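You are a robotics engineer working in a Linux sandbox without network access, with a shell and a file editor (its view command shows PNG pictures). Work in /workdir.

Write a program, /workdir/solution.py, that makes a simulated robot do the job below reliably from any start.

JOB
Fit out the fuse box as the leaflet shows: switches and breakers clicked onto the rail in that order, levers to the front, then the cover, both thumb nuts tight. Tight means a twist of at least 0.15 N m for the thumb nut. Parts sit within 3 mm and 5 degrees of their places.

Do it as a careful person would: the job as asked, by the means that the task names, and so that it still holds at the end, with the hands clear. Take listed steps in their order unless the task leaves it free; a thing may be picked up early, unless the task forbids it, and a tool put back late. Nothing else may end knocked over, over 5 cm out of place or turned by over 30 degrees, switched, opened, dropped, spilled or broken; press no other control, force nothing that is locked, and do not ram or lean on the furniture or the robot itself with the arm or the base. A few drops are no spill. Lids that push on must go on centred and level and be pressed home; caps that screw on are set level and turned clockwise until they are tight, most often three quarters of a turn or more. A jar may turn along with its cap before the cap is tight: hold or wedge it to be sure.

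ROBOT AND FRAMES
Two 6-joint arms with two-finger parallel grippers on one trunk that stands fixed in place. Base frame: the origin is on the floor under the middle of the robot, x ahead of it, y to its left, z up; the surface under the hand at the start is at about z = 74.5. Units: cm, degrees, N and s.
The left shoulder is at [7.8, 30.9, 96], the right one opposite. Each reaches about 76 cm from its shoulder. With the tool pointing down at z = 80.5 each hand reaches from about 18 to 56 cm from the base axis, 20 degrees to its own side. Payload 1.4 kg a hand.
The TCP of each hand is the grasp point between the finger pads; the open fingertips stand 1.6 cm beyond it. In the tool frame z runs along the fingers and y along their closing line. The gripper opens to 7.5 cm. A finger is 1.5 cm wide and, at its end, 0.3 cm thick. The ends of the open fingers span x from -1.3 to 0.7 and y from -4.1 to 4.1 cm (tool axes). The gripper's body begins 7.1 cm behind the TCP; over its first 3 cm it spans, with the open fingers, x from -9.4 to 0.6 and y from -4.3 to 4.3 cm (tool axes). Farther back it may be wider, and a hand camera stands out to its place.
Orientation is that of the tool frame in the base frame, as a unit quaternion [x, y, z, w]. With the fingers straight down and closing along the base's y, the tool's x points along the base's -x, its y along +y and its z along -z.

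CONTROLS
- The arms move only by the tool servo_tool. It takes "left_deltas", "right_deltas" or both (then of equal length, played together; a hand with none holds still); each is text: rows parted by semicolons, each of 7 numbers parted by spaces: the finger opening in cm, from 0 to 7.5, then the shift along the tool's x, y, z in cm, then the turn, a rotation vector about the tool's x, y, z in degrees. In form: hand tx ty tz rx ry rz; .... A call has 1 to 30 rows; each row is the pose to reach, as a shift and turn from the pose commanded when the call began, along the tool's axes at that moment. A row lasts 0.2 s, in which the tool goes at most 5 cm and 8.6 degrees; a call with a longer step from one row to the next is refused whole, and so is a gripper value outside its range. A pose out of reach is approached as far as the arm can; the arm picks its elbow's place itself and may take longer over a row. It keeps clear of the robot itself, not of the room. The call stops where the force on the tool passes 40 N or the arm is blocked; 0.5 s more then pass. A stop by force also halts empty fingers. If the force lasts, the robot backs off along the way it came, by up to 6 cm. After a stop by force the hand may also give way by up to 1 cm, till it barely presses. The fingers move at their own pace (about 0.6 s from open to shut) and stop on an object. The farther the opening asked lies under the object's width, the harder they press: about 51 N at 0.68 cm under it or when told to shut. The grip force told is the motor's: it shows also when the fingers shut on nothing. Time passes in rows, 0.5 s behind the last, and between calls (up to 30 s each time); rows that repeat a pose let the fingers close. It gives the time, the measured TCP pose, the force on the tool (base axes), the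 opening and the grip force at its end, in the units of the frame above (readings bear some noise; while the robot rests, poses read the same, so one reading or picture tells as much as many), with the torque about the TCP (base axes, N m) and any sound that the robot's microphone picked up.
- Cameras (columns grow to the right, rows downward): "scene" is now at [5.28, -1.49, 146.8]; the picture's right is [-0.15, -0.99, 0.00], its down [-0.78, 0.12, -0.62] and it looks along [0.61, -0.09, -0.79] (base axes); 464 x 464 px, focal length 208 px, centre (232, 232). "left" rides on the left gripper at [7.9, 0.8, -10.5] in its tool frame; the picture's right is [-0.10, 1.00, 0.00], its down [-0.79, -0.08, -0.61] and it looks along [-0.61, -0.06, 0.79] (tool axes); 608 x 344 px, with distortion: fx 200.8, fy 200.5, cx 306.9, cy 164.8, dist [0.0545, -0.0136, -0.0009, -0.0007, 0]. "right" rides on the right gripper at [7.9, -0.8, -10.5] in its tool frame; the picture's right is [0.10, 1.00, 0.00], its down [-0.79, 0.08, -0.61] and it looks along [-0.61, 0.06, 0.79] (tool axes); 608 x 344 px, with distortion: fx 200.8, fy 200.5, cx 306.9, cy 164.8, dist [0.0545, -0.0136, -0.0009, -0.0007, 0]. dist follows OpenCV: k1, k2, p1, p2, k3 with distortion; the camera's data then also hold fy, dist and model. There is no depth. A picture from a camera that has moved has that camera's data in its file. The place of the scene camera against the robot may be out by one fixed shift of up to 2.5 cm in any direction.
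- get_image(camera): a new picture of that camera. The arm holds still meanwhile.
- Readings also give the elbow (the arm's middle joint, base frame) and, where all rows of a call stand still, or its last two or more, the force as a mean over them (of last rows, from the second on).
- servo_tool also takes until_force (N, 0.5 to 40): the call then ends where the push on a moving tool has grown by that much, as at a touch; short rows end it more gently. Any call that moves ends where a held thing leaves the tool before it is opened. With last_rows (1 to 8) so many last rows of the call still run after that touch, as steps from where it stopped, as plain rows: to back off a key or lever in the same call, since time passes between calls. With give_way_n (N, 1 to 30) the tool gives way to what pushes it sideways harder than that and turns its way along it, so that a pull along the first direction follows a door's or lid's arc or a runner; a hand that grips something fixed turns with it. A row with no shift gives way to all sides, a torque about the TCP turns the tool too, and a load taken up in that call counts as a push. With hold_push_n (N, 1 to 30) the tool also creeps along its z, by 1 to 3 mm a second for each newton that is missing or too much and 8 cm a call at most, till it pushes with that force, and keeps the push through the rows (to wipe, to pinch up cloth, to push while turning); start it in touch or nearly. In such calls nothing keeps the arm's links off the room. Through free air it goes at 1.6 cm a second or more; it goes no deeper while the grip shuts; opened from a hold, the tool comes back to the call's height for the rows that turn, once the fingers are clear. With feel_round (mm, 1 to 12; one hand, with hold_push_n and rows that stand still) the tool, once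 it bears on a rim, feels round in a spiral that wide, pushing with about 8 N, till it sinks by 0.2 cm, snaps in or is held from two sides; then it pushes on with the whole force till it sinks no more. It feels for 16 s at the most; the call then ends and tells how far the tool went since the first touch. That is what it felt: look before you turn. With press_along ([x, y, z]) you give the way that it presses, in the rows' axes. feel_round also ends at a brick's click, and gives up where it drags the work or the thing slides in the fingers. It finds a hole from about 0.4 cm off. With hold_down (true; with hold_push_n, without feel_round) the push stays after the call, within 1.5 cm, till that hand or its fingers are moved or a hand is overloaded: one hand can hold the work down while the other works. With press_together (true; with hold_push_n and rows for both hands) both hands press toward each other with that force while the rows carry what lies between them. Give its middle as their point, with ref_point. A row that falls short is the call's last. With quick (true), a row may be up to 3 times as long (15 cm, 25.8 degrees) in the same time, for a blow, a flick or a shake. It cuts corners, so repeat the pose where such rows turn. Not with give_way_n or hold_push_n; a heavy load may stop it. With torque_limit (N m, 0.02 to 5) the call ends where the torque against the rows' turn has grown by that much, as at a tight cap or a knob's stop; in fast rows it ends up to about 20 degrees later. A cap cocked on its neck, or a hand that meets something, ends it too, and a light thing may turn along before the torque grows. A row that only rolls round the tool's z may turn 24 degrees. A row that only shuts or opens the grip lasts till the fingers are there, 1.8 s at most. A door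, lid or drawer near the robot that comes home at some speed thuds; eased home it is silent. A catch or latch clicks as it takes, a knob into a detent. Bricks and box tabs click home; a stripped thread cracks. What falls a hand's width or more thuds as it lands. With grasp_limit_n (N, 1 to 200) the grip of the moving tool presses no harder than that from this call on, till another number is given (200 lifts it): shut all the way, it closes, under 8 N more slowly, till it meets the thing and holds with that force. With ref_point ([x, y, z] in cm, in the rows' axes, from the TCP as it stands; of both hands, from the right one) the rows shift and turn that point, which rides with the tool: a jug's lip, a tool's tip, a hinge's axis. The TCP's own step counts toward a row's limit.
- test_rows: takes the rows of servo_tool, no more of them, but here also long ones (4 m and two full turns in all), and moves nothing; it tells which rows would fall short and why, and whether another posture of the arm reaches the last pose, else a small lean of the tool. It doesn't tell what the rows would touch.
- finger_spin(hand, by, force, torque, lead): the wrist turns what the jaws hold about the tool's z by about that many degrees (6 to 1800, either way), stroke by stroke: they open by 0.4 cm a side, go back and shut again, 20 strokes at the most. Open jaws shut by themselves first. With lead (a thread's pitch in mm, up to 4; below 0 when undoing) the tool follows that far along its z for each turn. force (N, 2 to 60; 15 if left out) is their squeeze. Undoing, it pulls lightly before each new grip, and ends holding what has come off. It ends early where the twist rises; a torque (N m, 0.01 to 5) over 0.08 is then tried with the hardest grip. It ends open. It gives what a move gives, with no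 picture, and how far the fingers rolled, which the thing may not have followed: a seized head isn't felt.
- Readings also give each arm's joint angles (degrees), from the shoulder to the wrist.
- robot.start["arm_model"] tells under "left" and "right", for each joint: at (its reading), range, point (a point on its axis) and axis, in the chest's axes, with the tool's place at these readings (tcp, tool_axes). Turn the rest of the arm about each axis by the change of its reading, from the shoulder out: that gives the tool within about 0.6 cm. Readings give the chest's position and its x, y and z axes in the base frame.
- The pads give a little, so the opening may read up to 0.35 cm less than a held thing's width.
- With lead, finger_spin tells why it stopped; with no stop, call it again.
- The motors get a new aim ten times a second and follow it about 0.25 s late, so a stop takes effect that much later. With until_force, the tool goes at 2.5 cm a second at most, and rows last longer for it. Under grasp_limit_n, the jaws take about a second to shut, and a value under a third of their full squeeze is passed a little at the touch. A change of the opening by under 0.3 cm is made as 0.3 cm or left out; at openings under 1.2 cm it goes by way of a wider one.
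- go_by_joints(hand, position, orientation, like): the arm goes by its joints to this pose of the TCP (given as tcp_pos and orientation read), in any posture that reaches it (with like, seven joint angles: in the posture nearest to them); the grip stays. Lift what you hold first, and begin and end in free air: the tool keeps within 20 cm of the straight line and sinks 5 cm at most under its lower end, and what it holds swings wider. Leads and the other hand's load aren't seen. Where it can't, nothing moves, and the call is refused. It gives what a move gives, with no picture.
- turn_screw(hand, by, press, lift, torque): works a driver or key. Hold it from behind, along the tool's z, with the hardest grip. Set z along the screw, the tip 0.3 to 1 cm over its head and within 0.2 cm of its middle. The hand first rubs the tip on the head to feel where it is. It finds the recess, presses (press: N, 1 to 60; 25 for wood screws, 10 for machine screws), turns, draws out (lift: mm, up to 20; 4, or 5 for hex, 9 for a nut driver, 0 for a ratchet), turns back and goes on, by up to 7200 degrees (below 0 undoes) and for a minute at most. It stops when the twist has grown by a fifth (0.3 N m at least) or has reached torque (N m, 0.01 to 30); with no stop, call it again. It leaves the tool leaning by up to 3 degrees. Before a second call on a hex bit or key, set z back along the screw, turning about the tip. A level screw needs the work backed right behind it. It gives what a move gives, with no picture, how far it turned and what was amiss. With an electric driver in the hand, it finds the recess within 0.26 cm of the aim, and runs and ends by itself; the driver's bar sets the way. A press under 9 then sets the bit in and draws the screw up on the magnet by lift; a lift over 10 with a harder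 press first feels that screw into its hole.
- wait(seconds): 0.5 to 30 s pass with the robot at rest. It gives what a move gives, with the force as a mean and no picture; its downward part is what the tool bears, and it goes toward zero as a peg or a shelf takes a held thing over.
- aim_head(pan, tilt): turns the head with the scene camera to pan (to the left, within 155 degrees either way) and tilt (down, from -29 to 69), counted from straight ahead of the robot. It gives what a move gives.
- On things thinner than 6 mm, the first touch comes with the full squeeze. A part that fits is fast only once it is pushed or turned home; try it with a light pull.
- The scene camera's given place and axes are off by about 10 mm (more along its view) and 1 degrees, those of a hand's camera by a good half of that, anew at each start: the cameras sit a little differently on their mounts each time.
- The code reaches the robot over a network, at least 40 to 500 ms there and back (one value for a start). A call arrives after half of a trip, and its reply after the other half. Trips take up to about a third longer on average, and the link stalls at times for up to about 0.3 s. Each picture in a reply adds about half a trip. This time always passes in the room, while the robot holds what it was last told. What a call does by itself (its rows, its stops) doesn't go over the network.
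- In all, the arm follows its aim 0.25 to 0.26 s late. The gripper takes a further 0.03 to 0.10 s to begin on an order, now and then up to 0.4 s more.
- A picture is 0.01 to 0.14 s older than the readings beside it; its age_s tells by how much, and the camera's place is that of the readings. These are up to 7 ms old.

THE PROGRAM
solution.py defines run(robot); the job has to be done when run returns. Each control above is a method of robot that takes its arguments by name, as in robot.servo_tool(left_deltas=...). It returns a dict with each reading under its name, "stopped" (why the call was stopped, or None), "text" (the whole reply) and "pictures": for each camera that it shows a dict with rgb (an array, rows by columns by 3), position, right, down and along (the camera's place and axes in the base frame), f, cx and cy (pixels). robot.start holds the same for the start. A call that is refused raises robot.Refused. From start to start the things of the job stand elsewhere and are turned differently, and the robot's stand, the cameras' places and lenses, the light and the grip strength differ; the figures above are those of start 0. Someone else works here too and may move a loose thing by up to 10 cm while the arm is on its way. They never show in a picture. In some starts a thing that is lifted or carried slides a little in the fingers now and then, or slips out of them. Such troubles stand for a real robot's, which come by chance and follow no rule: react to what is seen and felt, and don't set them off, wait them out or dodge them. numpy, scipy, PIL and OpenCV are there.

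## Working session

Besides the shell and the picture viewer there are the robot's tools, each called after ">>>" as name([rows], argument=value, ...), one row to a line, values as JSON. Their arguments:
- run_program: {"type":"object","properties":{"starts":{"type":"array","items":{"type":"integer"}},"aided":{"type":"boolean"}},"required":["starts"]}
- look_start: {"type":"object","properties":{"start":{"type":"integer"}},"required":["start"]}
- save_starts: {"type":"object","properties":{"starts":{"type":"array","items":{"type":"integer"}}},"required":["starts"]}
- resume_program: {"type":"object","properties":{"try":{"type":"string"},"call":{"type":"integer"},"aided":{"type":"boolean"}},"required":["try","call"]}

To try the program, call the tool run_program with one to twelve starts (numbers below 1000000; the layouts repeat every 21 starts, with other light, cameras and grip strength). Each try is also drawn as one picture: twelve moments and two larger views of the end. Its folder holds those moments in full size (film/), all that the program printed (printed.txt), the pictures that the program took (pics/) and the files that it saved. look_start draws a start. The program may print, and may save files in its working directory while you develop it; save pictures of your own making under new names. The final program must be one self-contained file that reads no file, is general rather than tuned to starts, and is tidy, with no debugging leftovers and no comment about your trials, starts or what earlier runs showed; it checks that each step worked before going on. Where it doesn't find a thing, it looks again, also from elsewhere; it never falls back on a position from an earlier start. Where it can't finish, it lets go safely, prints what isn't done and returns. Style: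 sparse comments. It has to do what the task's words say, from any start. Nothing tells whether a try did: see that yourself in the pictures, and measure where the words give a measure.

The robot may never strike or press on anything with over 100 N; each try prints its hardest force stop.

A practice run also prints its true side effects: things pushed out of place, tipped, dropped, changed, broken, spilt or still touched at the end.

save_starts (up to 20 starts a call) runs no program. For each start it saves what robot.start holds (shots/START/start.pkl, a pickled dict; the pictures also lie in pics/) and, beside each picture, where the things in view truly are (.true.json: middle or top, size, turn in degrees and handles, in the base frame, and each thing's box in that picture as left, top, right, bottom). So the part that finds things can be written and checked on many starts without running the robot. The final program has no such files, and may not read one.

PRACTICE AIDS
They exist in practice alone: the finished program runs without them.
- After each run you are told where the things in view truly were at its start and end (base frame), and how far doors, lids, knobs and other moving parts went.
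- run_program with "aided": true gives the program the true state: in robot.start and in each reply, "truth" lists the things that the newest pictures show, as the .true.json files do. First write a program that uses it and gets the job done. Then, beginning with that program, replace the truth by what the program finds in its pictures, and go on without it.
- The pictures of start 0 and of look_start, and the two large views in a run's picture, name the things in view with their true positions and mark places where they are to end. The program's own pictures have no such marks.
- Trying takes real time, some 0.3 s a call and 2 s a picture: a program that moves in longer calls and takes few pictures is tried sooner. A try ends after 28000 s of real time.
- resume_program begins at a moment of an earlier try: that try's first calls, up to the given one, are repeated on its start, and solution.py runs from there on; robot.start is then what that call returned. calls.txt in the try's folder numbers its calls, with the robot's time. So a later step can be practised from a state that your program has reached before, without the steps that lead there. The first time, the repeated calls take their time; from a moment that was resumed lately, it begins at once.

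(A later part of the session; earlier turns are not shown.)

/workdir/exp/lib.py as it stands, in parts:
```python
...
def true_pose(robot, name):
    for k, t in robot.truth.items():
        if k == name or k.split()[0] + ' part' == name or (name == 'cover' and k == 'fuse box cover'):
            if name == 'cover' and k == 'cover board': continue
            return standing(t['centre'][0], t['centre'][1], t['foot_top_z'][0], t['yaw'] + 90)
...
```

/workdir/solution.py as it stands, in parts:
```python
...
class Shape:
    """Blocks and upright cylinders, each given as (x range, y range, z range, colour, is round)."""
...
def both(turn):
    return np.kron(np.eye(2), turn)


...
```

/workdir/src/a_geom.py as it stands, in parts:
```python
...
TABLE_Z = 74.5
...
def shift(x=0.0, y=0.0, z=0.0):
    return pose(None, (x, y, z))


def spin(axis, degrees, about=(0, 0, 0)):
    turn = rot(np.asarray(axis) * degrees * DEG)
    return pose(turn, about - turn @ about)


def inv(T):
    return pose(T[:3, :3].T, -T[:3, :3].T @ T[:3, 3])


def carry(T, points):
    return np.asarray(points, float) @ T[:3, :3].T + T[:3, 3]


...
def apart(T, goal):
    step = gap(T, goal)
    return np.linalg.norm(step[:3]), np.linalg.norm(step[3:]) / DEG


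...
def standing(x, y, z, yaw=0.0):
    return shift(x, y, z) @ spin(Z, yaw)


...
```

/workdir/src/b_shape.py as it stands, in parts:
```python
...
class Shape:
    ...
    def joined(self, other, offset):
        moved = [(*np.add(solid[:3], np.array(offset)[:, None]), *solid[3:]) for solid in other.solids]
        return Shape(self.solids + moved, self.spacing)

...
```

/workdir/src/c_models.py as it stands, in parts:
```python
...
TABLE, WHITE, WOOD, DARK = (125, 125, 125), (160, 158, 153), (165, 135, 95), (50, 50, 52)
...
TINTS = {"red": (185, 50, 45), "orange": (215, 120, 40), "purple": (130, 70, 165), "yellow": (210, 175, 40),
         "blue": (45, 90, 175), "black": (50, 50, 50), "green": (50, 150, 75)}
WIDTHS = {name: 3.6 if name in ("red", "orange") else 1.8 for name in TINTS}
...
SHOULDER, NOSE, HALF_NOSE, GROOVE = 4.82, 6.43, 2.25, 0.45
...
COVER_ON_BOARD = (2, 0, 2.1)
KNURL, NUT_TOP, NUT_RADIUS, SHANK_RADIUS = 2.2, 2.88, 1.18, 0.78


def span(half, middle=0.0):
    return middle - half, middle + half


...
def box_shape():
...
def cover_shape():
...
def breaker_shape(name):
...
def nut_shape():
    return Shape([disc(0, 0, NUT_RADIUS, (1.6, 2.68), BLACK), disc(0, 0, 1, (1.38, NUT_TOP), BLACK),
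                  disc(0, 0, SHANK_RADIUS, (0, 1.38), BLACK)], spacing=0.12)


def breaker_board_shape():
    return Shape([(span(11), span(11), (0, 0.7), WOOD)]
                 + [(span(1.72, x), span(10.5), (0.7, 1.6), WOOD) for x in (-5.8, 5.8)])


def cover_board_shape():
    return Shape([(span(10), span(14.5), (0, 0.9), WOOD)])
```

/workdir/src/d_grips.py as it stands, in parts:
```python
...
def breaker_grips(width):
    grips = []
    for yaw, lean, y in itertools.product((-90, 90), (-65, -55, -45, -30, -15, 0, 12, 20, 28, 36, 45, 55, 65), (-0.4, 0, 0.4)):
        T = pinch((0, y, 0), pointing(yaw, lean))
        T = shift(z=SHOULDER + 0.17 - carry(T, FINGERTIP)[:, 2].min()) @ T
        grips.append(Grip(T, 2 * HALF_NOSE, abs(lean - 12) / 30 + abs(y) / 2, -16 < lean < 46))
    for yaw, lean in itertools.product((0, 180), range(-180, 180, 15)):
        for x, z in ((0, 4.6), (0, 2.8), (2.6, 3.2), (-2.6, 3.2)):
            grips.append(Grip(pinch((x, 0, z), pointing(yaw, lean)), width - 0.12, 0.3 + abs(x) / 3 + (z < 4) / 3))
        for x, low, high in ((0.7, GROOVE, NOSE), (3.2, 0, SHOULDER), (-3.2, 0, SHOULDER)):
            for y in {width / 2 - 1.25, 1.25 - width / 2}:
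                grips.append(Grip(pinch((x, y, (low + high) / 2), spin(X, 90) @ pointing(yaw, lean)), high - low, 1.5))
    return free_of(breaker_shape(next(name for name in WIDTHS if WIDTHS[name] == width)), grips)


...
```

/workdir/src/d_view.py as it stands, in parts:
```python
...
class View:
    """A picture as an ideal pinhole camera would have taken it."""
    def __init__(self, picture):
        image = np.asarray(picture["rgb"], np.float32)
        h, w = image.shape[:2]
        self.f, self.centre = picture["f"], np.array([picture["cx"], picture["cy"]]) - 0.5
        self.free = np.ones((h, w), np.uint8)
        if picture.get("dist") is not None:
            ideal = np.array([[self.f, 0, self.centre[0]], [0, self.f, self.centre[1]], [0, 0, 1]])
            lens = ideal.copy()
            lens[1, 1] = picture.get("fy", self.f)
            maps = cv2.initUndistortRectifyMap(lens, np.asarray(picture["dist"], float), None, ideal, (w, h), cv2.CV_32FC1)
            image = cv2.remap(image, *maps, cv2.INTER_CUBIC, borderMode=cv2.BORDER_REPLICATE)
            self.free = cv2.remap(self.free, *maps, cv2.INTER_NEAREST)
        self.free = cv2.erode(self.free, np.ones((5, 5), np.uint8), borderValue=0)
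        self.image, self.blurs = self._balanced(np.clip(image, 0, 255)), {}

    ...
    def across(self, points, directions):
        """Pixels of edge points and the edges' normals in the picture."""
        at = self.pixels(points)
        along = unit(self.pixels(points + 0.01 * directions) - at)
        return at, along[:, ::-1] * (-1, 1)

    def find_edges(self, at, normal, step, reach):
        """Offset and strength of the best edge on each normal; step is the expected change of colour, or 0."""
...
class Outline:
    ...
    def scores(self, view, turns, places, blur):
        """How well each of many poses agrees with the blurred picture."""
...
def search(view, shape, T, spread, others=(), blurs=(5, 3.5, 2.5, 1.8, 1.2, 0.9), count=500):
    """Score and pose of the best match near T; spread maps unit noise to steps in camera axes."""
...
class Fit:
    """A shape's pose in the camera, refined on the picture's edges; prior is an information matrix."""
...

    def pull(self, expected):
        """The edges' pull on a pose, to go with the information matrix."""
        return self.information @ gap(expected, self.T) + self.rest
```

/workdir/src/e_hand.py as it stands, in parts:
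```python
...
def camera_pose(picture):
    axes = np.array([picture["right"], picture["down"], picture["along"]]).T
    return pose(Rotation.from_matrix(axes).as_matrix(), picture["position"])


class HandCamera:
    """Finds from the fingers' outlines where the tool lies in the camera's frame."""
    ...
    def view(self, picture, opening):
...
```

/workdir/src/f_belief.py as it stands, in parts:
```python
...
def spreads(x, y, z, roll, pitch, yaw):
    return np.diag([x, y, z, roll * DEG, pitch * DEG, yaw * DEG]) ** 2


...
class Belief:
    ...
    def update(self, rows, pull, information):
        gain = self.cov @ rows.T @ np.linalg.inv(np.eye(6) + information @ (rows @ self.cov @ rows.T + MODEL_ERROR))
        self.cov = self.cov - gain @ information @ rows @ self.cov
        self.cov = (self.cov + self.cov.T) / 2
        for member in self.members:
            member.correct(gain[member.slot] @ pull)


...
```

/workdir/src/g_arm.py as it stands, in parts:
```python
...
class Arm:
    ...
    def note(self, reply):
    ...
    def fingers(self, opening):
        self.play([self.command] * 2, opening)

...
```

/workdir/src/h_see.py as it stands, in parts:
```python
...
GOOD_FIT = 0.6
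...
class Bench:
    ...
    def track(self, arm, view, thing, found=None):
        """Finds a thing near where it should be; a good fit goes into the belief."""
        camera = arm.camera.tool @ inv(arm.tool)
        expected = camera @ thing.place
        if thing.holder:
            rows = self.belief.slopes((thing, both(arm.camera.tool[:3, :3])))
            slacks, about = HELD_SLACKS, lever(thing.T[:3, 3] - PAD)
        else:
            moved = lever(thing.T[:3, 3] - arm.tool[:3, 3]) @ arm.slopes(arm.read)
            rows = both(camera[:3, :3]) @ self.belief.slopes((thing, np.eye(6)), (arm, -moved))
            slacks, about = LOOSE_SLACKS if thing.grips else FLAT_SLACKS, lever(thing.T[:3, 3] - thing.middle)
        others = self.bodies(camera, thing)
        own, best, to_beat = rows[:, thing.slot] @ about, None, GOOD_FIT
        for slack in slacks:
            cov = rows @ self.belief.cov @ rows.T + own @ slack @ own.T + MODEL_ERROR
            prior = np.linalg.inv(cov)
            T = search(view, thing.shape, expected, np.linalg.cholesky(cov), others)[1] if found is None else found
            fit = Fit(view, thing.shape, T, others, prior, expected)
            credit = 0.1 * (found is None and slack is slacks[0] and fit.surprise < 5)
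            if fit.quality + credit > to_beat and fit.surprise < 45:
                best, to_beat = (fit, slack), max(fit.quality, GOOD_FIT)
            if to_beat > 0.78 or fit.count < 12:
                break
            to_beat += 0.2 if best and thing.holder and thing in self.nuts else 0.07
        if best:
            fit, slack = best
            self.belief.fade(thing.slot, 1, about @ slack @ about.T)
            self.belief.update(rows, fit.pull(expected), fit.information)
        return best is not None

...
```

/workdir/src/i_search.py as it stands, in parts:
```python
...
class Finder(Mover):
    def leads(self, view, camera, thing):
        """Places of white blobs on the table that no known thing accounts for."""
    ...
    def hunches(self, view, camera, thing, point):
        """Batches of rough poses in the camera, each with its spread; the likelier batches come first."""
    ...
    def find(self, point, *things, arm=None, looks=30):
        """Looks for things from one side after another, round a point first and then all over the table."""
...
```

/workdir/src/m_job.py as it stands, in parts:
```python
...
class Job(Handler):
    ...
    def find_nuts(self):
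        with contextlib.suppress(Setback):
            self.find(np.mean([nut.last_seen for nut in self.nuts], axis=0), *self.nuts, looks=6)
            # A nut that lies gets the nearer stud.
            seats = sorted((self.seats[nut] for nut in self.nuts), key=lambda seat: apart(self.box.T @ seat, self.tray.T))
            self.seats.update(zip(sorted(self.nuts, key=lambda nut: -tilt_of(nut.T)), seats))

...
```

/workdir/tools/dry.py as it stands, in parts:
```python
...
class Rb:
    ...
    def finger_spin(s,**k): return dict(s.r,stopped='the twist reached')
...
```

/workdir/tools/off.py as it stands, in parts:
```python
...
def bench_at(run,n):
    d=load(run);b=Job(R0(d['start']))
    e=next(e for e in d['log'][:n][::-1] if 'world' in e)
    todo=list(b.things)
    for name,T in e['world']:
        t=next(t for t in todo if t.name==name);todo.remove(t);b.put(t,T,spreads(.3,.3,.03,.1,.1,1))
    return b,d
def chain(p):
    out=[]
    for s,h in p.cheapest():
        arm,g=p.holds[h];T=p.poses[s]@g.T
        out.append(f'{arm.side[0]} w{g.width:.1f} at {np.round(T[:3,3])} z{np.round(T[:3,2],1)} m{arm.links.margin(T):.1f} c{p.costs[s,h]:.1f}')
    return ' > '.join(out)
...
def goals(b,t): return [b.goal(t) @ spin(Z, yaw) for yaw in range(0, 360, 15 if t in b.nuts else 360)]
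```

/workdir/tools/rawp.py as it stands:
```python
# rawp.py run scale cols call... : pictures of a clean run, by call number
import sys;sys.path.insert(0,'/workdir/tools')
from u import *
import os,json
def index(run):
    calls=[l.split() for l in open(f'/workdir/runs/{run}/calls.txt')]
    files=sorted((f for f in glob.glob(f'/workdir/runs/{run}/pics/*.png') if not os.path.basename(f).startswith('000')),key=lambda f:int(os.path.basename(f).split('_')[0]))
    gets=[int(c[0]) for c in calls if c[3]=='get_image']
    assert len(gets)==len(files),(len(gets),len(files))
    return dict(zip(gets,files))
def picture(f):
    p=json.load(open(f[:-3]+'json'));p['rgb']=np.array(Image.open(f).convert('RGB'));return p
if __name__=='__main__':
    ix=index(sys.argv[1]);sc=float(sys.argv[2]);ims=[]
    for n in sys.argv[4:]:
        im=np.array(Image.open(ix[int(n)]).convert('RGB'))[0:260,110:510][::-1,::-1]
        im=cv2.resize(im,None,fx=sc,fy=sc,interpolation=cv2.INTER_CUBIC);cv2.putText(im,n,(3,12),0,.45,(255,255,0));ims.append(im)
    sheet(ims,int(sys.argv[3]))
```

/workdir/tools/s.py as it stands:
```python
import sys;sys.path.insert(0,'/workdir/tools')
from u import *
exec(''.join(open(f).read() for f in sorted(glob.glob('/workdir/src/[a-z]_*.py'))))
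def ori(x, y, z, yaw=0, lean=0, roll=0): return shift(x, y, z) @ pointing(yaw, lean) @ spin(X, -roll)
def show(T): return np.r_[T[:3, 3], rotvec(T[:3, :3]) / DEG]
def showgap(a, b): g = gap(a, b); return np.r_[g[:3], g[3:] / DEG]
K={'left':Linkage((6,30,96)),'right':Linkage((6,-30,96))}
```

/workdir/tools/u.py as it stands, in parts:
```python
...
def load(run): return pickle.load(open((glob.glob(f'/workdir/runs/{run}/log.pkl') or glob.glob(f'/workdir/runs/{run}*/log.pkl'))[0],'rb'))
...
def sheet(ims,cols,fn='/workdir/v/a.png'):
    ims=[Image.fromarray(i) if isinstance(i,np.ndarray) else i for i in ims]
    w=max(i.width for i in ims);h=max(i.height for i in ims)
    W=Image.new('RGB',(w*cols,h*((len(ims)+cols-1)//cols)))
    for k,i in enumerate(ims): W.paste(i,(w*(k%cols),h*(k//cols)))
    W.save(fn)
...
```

View /workdir/v/a.png

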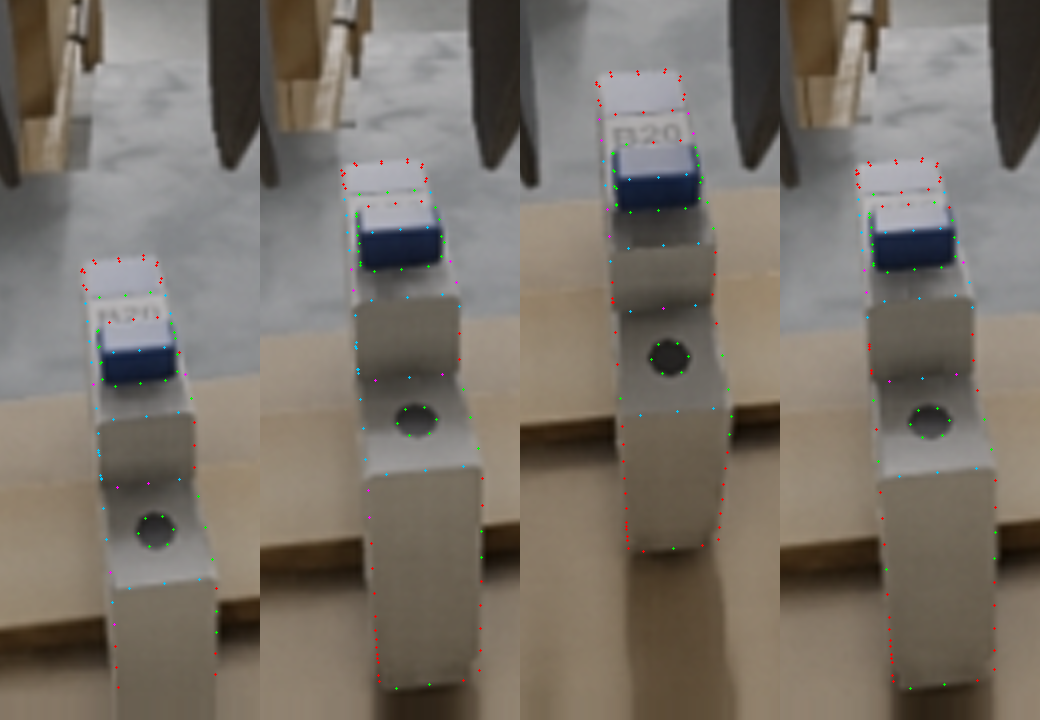

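```bash
cd /workdir && cat > tools/contour.py <<'EOF'
exec(open('/workdir/tools/s.py').read())
from rawp import index,picture
def contour(v,f,thr=5):
    o=f.outline
    if not len(o.points): return 0
    at,nm=v.across(carry(f.T,o.points),o.directions@f.T[:3,:3].T)
    off,st=v.find_edges(at,nm,0*o.step,1.5)
    return o.worth@(f.hits|(np.abs(off)<.9)&(st>thr))/max(f.count,30)
ix=index('023_start42');shape=breaker_shape('blue');rack=breaker_board_shape()
TB=standing(59.3,24.8,75.65,6);TR=standing(53.6,24.2,74.5,6)
for n in (234,245,258,269,282,293,306,318,330):
    p=picture(ix[n]);v=View(p);cam=inv(camera_pose(p))
    j=shape.joined(rack,(inv(TB)@TR)[:3,3])
    s,T=search(v,j,cam@TB,np.sqrt(spreads(1.2,1.2,1.2,4,4,4)),(),count=1500)
    T=Fit(v,j,T).T
    f=Fit(v,shape,T,[(rack,T@inv(TB)@TR)],np.linalg.inv(spreads(.15,.15,.15,.6,.6,.6)))
    print(n,'q %.2f'%f.quality,np.array([contour(v,f,t) for t in (5,8,12)]))
shapes={n+' part':breaker_shape(n) for n in TINTS};shapes.update({'fuse box':box_shape(),'cover':cover_shape(),'thumb nut':nut_shape(),'breaker board':rack,'cover board':cover_board_shape()})
rng=np.random.default_rng(0);pos={};neg={}
for run in sorted(glob.glob('runs/017_*')):
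    d=load(run[5:])
    for k,e in enumerate(d['log']):
        for name,T,pts,hits,sure in e.get('fits',[]):
            if 'board' in name or 'box' in name or rng.random()>.45: continue
            kind='part' if 'part' in name else name
            v=View(next(iter(e['r']['pictures'].values())));cam=e['mount']@inv(e['tool'])
            hc=HandCamera.__new__(HandCamera);hc.tool=e['mount'];v=hc.view(next(iter(e['r']['pictures'].values())),e['width'])
            others=[(shapes[n],cam@W) for n,W in e['world'] if n!=name]
            cov=spreads(.2,.2,.2,.8,.8,.8)
            f=Fit(v,shapes[name],T,others,np.linalg.inv(cov),T);pos.setdefault(kind,[]).append([f.quality]+[contour(v,f,t) for t in (5,8,12)])
            a=rng.random()*7;E=shift(*cam[:3,:3]@np.array([np.cos(a),np.sin(a),0])*rng.uniform(1.2,6))@T
            S=search(v,shapes[name],E,np.sqrt(cov),others)[1]
            f=Fit(v,shapes[name],S,others,np.linalg.inv(cov),E)
            if apart(f.T,T)[0]>.6 and f.surprise<45: neg.setdefault(kind,[]).append([f.quality]+[contour(v,f,t) for t in (5,8,12)]+[f.surprise])
for kind in pos:
    print(kind,len(pos[kind]),len(neg[kind]));print(' true 2/10/50%\n',np.percentile(pos[kind],(2,10,50),axis=0));print(' false 50/90/98/100%\n',np.percentile(neg[kind],(50,90,98,100),axis=0))
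pickle.dump((pos,neg),open('v/contour.pkl','wb'))
EOF
time python3 tools/contour.py
```

```text
234 q 0.59 [0.91 0.91 0.88]
245 q 0.51 [0.89 0.88 0.85]
258 q 0.42 [0.86 0.85 0.84]
269 q 0.46 [0.95 0.95 0.85]
282 q 0.37 [0.88 0.85 0.83]
293 q 0.43 [0.92 0.92 0.89]
306 q 0.43 [0.84 0.83 0.79]
318 q 0.42 [0.88 0.86 0.84]
330 q 0.57 [0.78 0.78 0.78]
thumb nut 86 82
 true 2/10/50%
 [[0.75 0.83 0.82 0.82]
 [0.82 0.91 0.91 0.9 ]
 [0.94 0.96 0.96 0.95]]
 false 50/90/98/100%
 [[ 0.09  0.15  0.12  0.11  0.98]
 [ 0.29  0.42  0.38  0.35 11.5 ]
 [ 0.39  0.56  0.55  0.51 14.7 ]
 [ 0.43  0.58  0.56  0.56 15.45]]
part 151 143
 true 2/10/50%
 [[0.6  0.64 0.63 0.62]
 [0.69 0.75 0.73 0.73]
 [0.82 0.89 0.88 0.88]]
 false 50/90/98/100%
 [[ 0.18  0.28  0.24  0.22  5.27]
 [ 0.32  0.42  0.39  0.37 20.99]
 [ 0.57  0.63  0.63  0.62 29.17]
 [ 0.69  0.78  0.77  0.77 38.04]]
cover 25 24
 true 2/10/50%
 [[0.73 0.77 0.76 0.76]
 [0.8  0.83 0.83 0.83]
 [0.91 0.93 0.93 0.93]]
 false 50/90/98/100%
 [[ 0.22  0.35  0.34  0.32  8.96]
 [ 0.64  0.75  0.73  0.72 18.03]
 [ 0.67  0.79  0.79  0.79 22.16]
 [ 0.68  0.8   0.8   0.79 22.61]]
real	0m47.359s
user	0m48.310s
sys	0m1.349s
```

```bash
cd /workdir && python3 - <<'EOF'
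import sys;sys.path.insert(0,'tools')
from rawp import *
for run in ('023_start40',):
    ix=index(run);calls={int(l.split()[0]):l.split() for l in open(f'runs/{run}/calls.txt')}
    print(' '.join(f"{n}:{calls[n][1]}:{f.split('_')[-1][0]}" for n,f in ix.items() if 560<float(calls[n][1])<850))
EOF
```

```text
370:564.7:r 372:566.3:r 374:569.7:r 376:575.3:r 380:579.4:r 382:584.9:r 384:594.7:r 387:609.8:r 390:612.5:r 395:617.2:r 398:624.5:r 403:629.2:r 408:633.7:r 410:636.4:r 414:640.5:r 416:642.4:r 421:725.0:r 426:796.6:r
```

```bash
cd /workdir && awk '$1>=360 && $1<=392' runs/023_start40/calls.txt | awk '{printf "%s:%s:%s ", $1,$2,substr($4,1,3)}'; python3 - <<'EOF'
import sys;sys.path.insert(0,'tools')
from rawp import *
ix=index('023_start40');print([n for n in ix if 345<n<400])
EOF
python3 tools/rawp.py 023_start40 0.8 4 $(python3 -c "
import sys;sys.path.insert(0,'tools')
from rawp import *
print(*[n for n in index('023_start40') if 345<n<390][-12:])")
```

```text
360:554.7:get 361:556.9:ser 362:557.9:ser 363:558.8:ser 364:559.8:ser 365:559.9:get 366:561.8:ser 367:562.7:ser 368:563.7:ser 369:564.6:ser 370:564.7:get 371:566.2:ser 372:566.3:get 373:569.7:ser 374:569.7:get 375:575.3:ser 376:575.3:get 377:576.7:ser 378:577.8:ser 379:579.4:ser 380:579.4:get 381:584.9:ser 382:584.9:get 383:594.7:ser 384:594.7:get 385:608.6:ser 386:609.8:ser 387:609.8:get 388:611.5:ser 389:612.5:ser 390:612.5:get 391:613.7:ser 392:614.7:ser [347, 349, 356, 360, 365, 370, 372, 374, 376, 380, 382, 384, 387, 390, 395, 398]
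```

View /workdir/v/a.png

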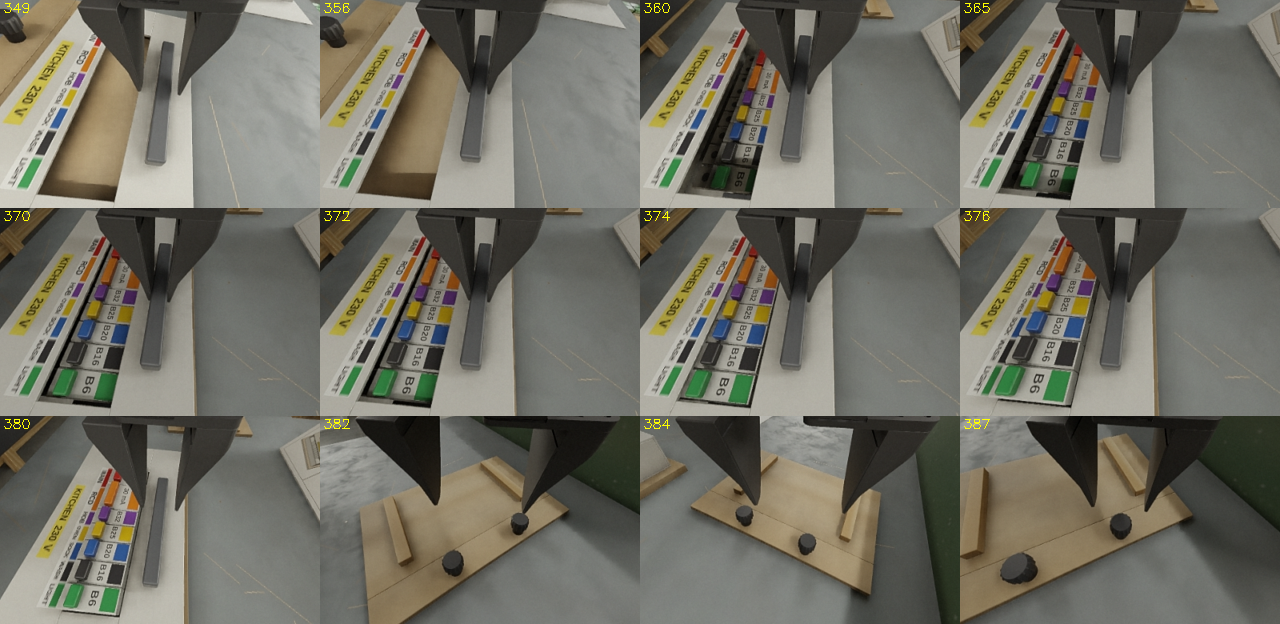

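```bash
cd /workdir && python3 tools/rawp.py 023_start40 0.8 4 $(python3 -c "
import sys;sys.path.insert(0,'tools')
from rawp import *
ix=index('023_start40')
print(*[n for n in ix if n<24 and 'right' in ix[n]][-4:],*[n for n in ix if n<348][-4:])")
```

```text
(no output)
```

View /workdir/v/a.png

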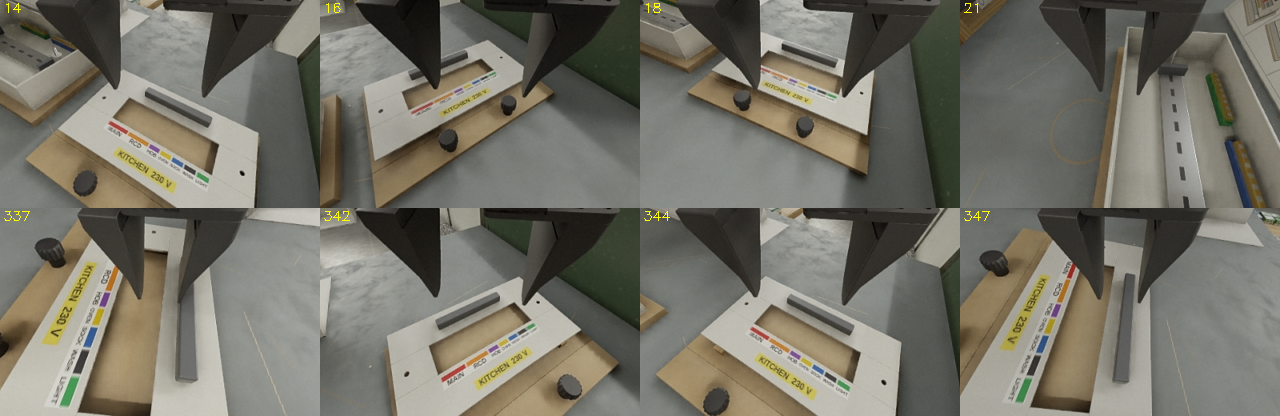

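```bash
cd /workdir && cat tools/ed.py && python3 - <<'EOF'
def sub(f,a,b):
    s=open('src/'+f).read();assert s.count(a)==1,(f,a,s.count(a));open('src/'+f,'w').write(s.replace(a,b))
sub('d_view.py','''    def pull(self, expected):
''','''    def contour(self, view):
        """The share of the outline that lies on an edge of any colour, as it does even in glare or against the light."""
        if not self.count:
            return 0
        at, normal = view.across(carry(self.T, self.outline.points), self.outline.directions @ self.T[:3, :3].T)
        offset, strength = view.find_edges(at, normal, np.zeros((len(at), 3)), 1.5)
        return self.outline.worth @ (self.hits | (np.abs(offset) < 0.9) & (strength > 10)) / max(self.count, 30)

    def pull(self, expected):
''')
sub('h_see.py','''            if fit.quality + credit > to_beat and fit.surprise < 45:
                best, to_beat = (fit, slack), max(fit.quality, GOOD_FIT)
''','''            quality = max(fit.quality, fit.contour(view) - 0.2)
            if quality + credit > to_beat and fit.surprise < 45:
                best, to_beat = (fit, slack), max(quality, GOOD_FIT)
''')
EOF
cat src/[a-z]_*.py > /tmp/all.py; grep -n '.\{121,\}' src/*.py | cut -c1-170; python3 - <<'EOF'
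import ast,re,collections
s=open('/tmp/all.py').read();t=ast.parse(s)
loads=collections.Counter();defs=set()
for n in ast.walk(t):
    if isinstance(n,ast.Name): (loads.update([n.id]) if isinstance(n.ctx,ast.Load) else defs.add(n.id))
    elif isinstance(n,ast.Attribute): (loads.update([n.attr]) if isinstance(n.ctx,ast.Load) else defs.add(n.attr))
    elif isinstance(n,(ast.FunctionDef,ast.ClassDef)): defs.add(n.name)
    elif isinstance(n,ast.alias): defs.add(n.asname or n.name)
print('unused:',[d for d in defs if not loads[d]])
for f in ast.walk(t):
    if isinstance(f,ast.FunctionDef):
        used={n.id for n in ast.walk(f) if isinstance(n,ast.Name) and isinstance(n.ctx,ast.Load)}
        made={a.arg for a in f.args.args}|{n.id for n in ast.walk(f) if isinstance(n,ast.Name) and isinstance(n.ctx,ast.Store)}
        if made-used-{'self','_'}: print(f.name,made-used-{'self','_'})
EOF
```

```text
def sub(p,*pairs):
    s=open(p).read()
    for a,b in pairs:
        assert s.count(a)==1,(s.count(a),a)
        s=s.replace(a,b)
    open(p,'w').write(s)
def cut(p,a,b,new):
    s=open(p).read();i=s.index(a);j=s.index(b,i+1) if b else len(s)
    open(p,'w').write(s[:i]+new+s[j:])
src/c_models.py:42:                   ((5.74, 6.98), (k, 9 * k), (1.8, 2.7), tint), ((6.1, 6.98), (1.35 * k, 8.55 * k), (2.7, 3.12), BRASS)]
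src/c_models.py:58:    solids = [(span(4.1), span(half), (GROOVE, SHOULDER), WHITE), (span(HALF_NOSE), span(half), (SHOULDER, NOSE), WHITE),
src/d_grips.py:44:    for yaw, lean, y in itertools.product((-90, 90), (-65, -55, -45, -30, -15, 0, 12, 20, 28, 36, 45, 55, 65), (-0.4, 0, 0.4)):
src/d_view.py:17:            maps = cv2.initUndistortRectifyMap(lens, np.asarray(picture["dist"], float), None, ideal, (w, h), cv2.CV_32FC1)
src/d_view.py:152:        some = np.flatnonzero(self.sure) if blur > 1.5 and self.sure.sum() > 20 else np.flatnonzero(self.worth >= self.worth.max() / 2)
src/d_view.py:215:        """The share of the outline that lies on an edge of any colour, as it does even in glare or against the light."""
src/e_hand.py:42:            T[:3, 3] = places[np.argmax(sum(fingers.scores(view, turns, places, blur) for view, fingers in self.samples))]
src/g_arm.py:183:        self.note(self.robot.finger_spin(hand=self.side, by=degrees, force=squeeze, torque=torque, lead=0.8 * np.sign(degrees).item()))
src/h_see.py:22:        self.breakers = [Thing(name + " part", breaker_shape(name), breaker_grips(WIDTHS[name]), 0.6 * WIDTHS[name], name,
src/h_see.py:27:        self.fixtures = [(Shape([((-20, 16), span(45), (80, 90), DARK), ((-20, 10), span(8), (90, 150), DARK)]), np.eye(4))]
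src/i_search.py:47:            for (ray, floor), stance, yaw in itertools.islice(itertools.product(marks, stances, range(0, 360, 30)), 380):
src/i_search.py:55:            yield [(camera @ shift(point[0] + x, point[1] + y, TABLE_Z), both(turn) @ np.sqrt(spreads(1.5, 1.5, 1.5, 6, 6, 8)))
src/i_search.py:66:        blobs = [(unit(lead - eye), TABLE_Z) for lead in self.leads(view, camera, thing) if np.linalg.norm(lead - point) < 15]
src/i_search.py:149:            hints = [carry(T, thing.shape.middle) for thing in rankings for T, votes in rankings[thing][:1] if votes.sum() > 0.45]
src/j_plan.py:44:        rests = [standing(*spot, yaw) @ stance for spot in free_spots(bench, thing) for stance in stances for yaw in yaws]
src/m_job.py:69:            seats = sorted((self.seats[nut] for nut in self.nuts), key=lambda seat: apart(self.box.T @ seat, self.tray.T))
src/m_job.py:90:            self.find(self.breakers[0].last_seen, *sorted(self.breakers, key=lambda part: part.tint == "black"), looks=8)
unused: ['run', '_']
```

```bash
cd /workdir && python3 - <<'EOF'
exec(open('/workdir/tools/s.py').read())
import json
ims=[]
for k in range(21):
    st=pickle.load(open(f'shots/{k}/start.pkl','rb'));p=st['pictures']['scene']
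    tr=[t for f in glob.glob(f'shots/{k}/**/*.true.json',recursive=True) for t in (lambda j:j if isinstance(j,list) else j.get('things',j))(json.load(open(f)))]
    by={t['name']:t for t in tr}
    c=np.array(by['fuse box']['centre']) if 'fuse box' in by else np.array(by['fuse box cover']['centre'])+(0,33.5,0)
    L=shift(c[0]+15,c[1]+3,TABLE_Z)@spin(Y,23)
    ys,zs=np.meshgrid(np.linspace(22,-26,400),np.linspace(33,19,117))
    P=carry(inv(camera_pose(p))@L,np.stack([0*ys,ys,zs],-1));uv=(p['f']*P[...,:2]/P[...,2:]+(p['cx'],p['cy'])).astype(np.float32)
    im=cv2.remap(np.asarray(p['rgb']),uv,None,cv2.INTER_CUBIC).astype(float);g=im.mean(2,keepdims=True)
    im=im/np.median(im,axis=(0,1))*170;g=im.mean(2,keepdims=True);im=np.clip(g+3*(im-g),0,255).astype(np.uint8)
    cv2.putText(im,str(k),(3,12),0,.45,(255,0,0));ims.append(im)
sheet(ims,3)
EOF
```

```text
(no output)
```

View /workdir/v/a.png

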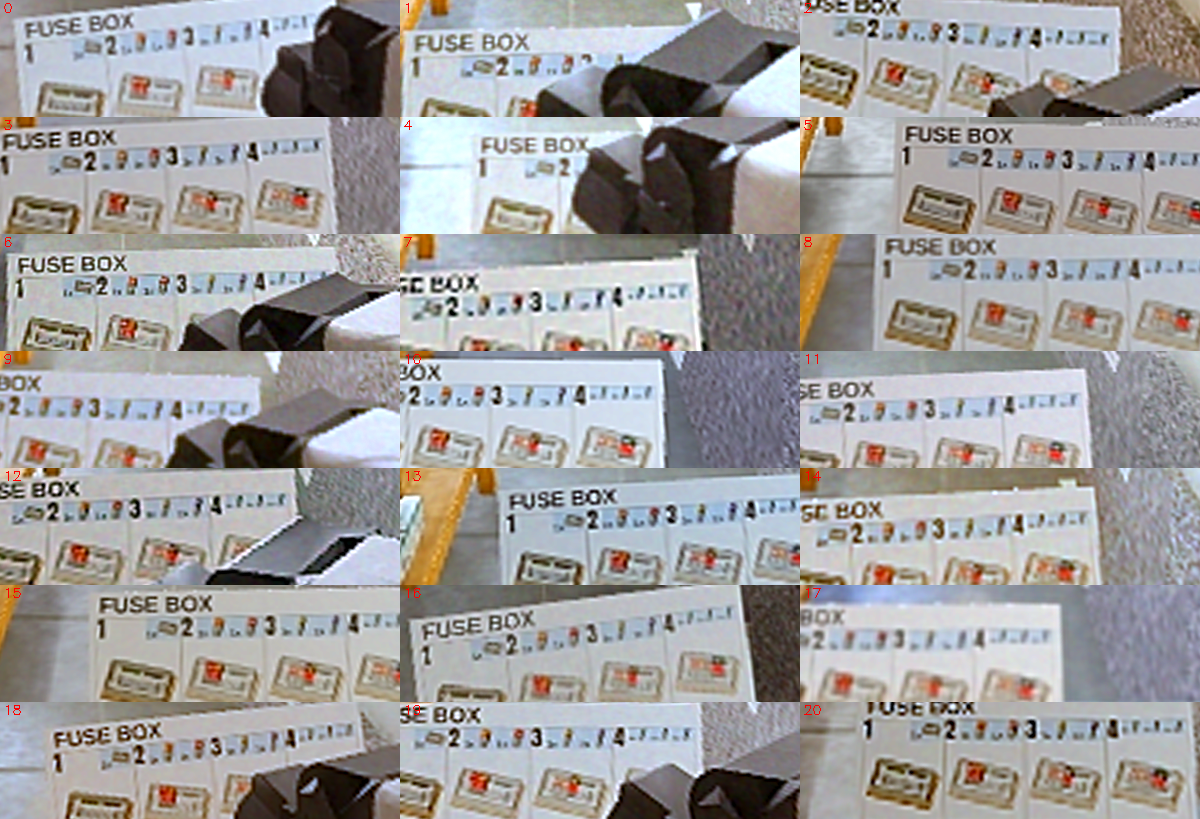

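```bash
cd /workdir && grep -c "def contour" src/d_view.py && python3 - <<'EOF'
import sys;sys.path.insert(0,'tools')
from ed import sub
sub('src/c_models.py',
('''(1.8, 2.7), tint), ((6.1, 6.98)''','''(1.8, 2.7), tint),
                   ((6.1, 6.98)'''),
('''(GROOVE, SHOULDER), WHITE), (span(HALF_NOSE)''','''(GROOVE, SHOULDER), WHITE),
              (span(HALF_NOSE)'''))
sub('src/d_grips.py',
('''    grips = []
    for yaw, lean, y in itertools.product((-90, 90), (-65, -55, -45, -30, -15, 0, 12, 20, 28, 36, 45, 55, 65), (-0.4, 0, 0.4)):''',
'''    grips, leans = [], (-65, -55, -45, -30, -15, 0, 12, 20, 28, 36, 45, 55, 65)
    for yaw, lean, y in itertools.product((-90, 90), leans, (-0.4, 0, 0.4)):'''))
sub('src/d_view.py',
('''            lens = ideal.copy()
''','''            lens, distortion = ideal.copy(), np.asarray(picture["dist"], float)
'''),
('''lens, np.asarray(picture["dist"], float), None''','''lens, distortion, None'''),
('''        some = np.flatnonzero(self.sure) if blur > 1.5 and self.sure.sum() > 20 else np.flatnonzero(self.worth >= self.worth.max() / 2)''',
'''        some = np.flatnonzero(self.sure if blur > 1.5 and self.sure.sum() > 20 else self.worth >= self.worth.max() / 2)'''),
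('''of any colour, as it does even in glare or against the light."""''','''of any colour; glare hardly lowers it."""'''))
sub('src/e_hand.py',
('''            T[:3, 3] = places[np.argmax(sum(fingers.scores(view, turns, places, blur) for view, fingers in self.samples))]''',
'''            scores = sum(fingers.scores(view, turns, places, blur) for view, fingers in self.samples)
            T[:3, 3] = places[scores.argmax()]'''))
sub('src/g_arm.py',
('''        self.note(self.robot.finger_spin(hand=self.side, by=degrees, force=squeeze, torque=torque, lead=0.8 * np.sign(degrees).item()))''',
'''        lead = THREAD_MM if degrees > 0 else -THREAD_MM
        self.note(self.robot.finger_spin(hand=self.side, by=degrees, force=squeeze, torque=torque, lead=lead))'''))
sub('src/c_models.py',('''KNURL, NUT_TOP, NUT_RADIUS, SHANK_RADIUS = 2.2, 2.88, 1.18, 0.78
''','''KNURL, NUT_TOP, NUT_RADIUS, SHANK_RADIUS, THREAD_MM = 2.2, 2.88, 1.18, 0.78, 0.8
'''))
sub('src/h_see.py',
('''0.6 * WIDTHS[name], name,
                               (-1.1''','''0.6 * WIDTHS[name],
                               name, (-1.1'''),
('''        self.fixtures = [(Shape([((-20, 16), span(45), (80, 90), DARK), ((-20, 10), span(8), (90, 150), DARK)]), np.eye(4))]''',
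'''        trunk = Shape([((-20, 16), span(45), (80, 90), DARK), ((-20, 10), span(8), (90, 150), DARK)])
        self.fixtures = [(trunk, np.eye(4))]'''))
sub('src/i_search.py',
('''            for (ray, floor), stance, yaw in itertools.islice(itertools.product(marks, stances, range(0, 360, 30)), 380):''',
'''            for (ray, floor), stance, yaw in list(itertools.product(marks, stances, range(0, 360, 30)))[:380]:'''),
('''            yield [(camera @ shift(point[0] + x, point[1] + y, TABLE_Z), both(turn) @ np.sqrt(spreads(1.5, 1.5, 1.5, 6, 6, 8)))
''','''            vague = both(turn) @ np.sqrt(spreads(1.5, 1.5, 1.5, 6, 6, 8))
            yield [(camera @ shift(point[0] + x, point[1] + y, TABLE_Z), vague)
'''),
('''in self.leads(view, camera, thing) if np.linalg''','''in self.leads(view, camera, thing)
                 if np.linalg'''),
('''rankings[thing][:1] if votes.sum()''','''rankings[thing][:1]
                     if votes.sum()'''))
sub('src/j_plan.py',
('''@ stance for spot in free_spots''','''@ stance
                 for spot in free_spots'''))
sub('src/m_job.py',
('''sorted((self.seats[nut] for nut in self.nuts), key''','''sorted(map(self.seats.get, self.nuts), key'''),
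('''        with contextlib.suppress(Setback):
            self.find(self.breakers[0].last_seen, *sorted(self.breakers, key=lambda part: part.tint == "black"), looks=8)''',
'''        coloured_first = sorted(self.breakers, key=lambda part: part.tint == "black")
        with contextlib.suppress(Setback):
            self.find(self.breakers[0].last_seen, *coloured_first, looks=8)'''))
EOF
cat src/[a-z]_*.py > solution.py; grep -c '.\{121,\}' solution.py; python3 - <<'EOF'
exec(open('/workdir/tools/off.py').read())
b,d=bench_at(sorted(glob.glob('runs/017_*'))[0][5:],80)
e=next(e for e in d['log'][60:] if any('part' in f[0] for f in e.get('fits',[])))
v=View(next(iter(e['r']['pictures'].values())))
for name,T,*_ in e['fits']:
    t=next(t for t in b.things if t.name==name);f=Fit(v,t.shape,T);print(name,round(f.quality,2),round(f.contour(v),2))
f=Fit(v,t.shape,shift(0,0,-30));print(f.quality,f.contour(v))
print(chain(P(b,b.breakers[1],goals(b,b.breakers[1]))))
print([len(list(x)) for x in b.hunches(v,e['mount']@inv(e['tool']),b.box,b.box.middle)],[len(list(x)) for x in b.hunches(v,e['mount']@inv(e['tool']),t,t.middle)])
EOF
```

```text
1
0
red part 0.82 0.83
fuse box 0.59 0.65
0.0 0
l w4.5 at [52. 52. 84.] z[-0. -0. -1.] m1.0 c2.0 > l w4.5 at [39.  1. 83.] z[-0. -0. -1.] m3.7 c0.5
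[169] [169]
```

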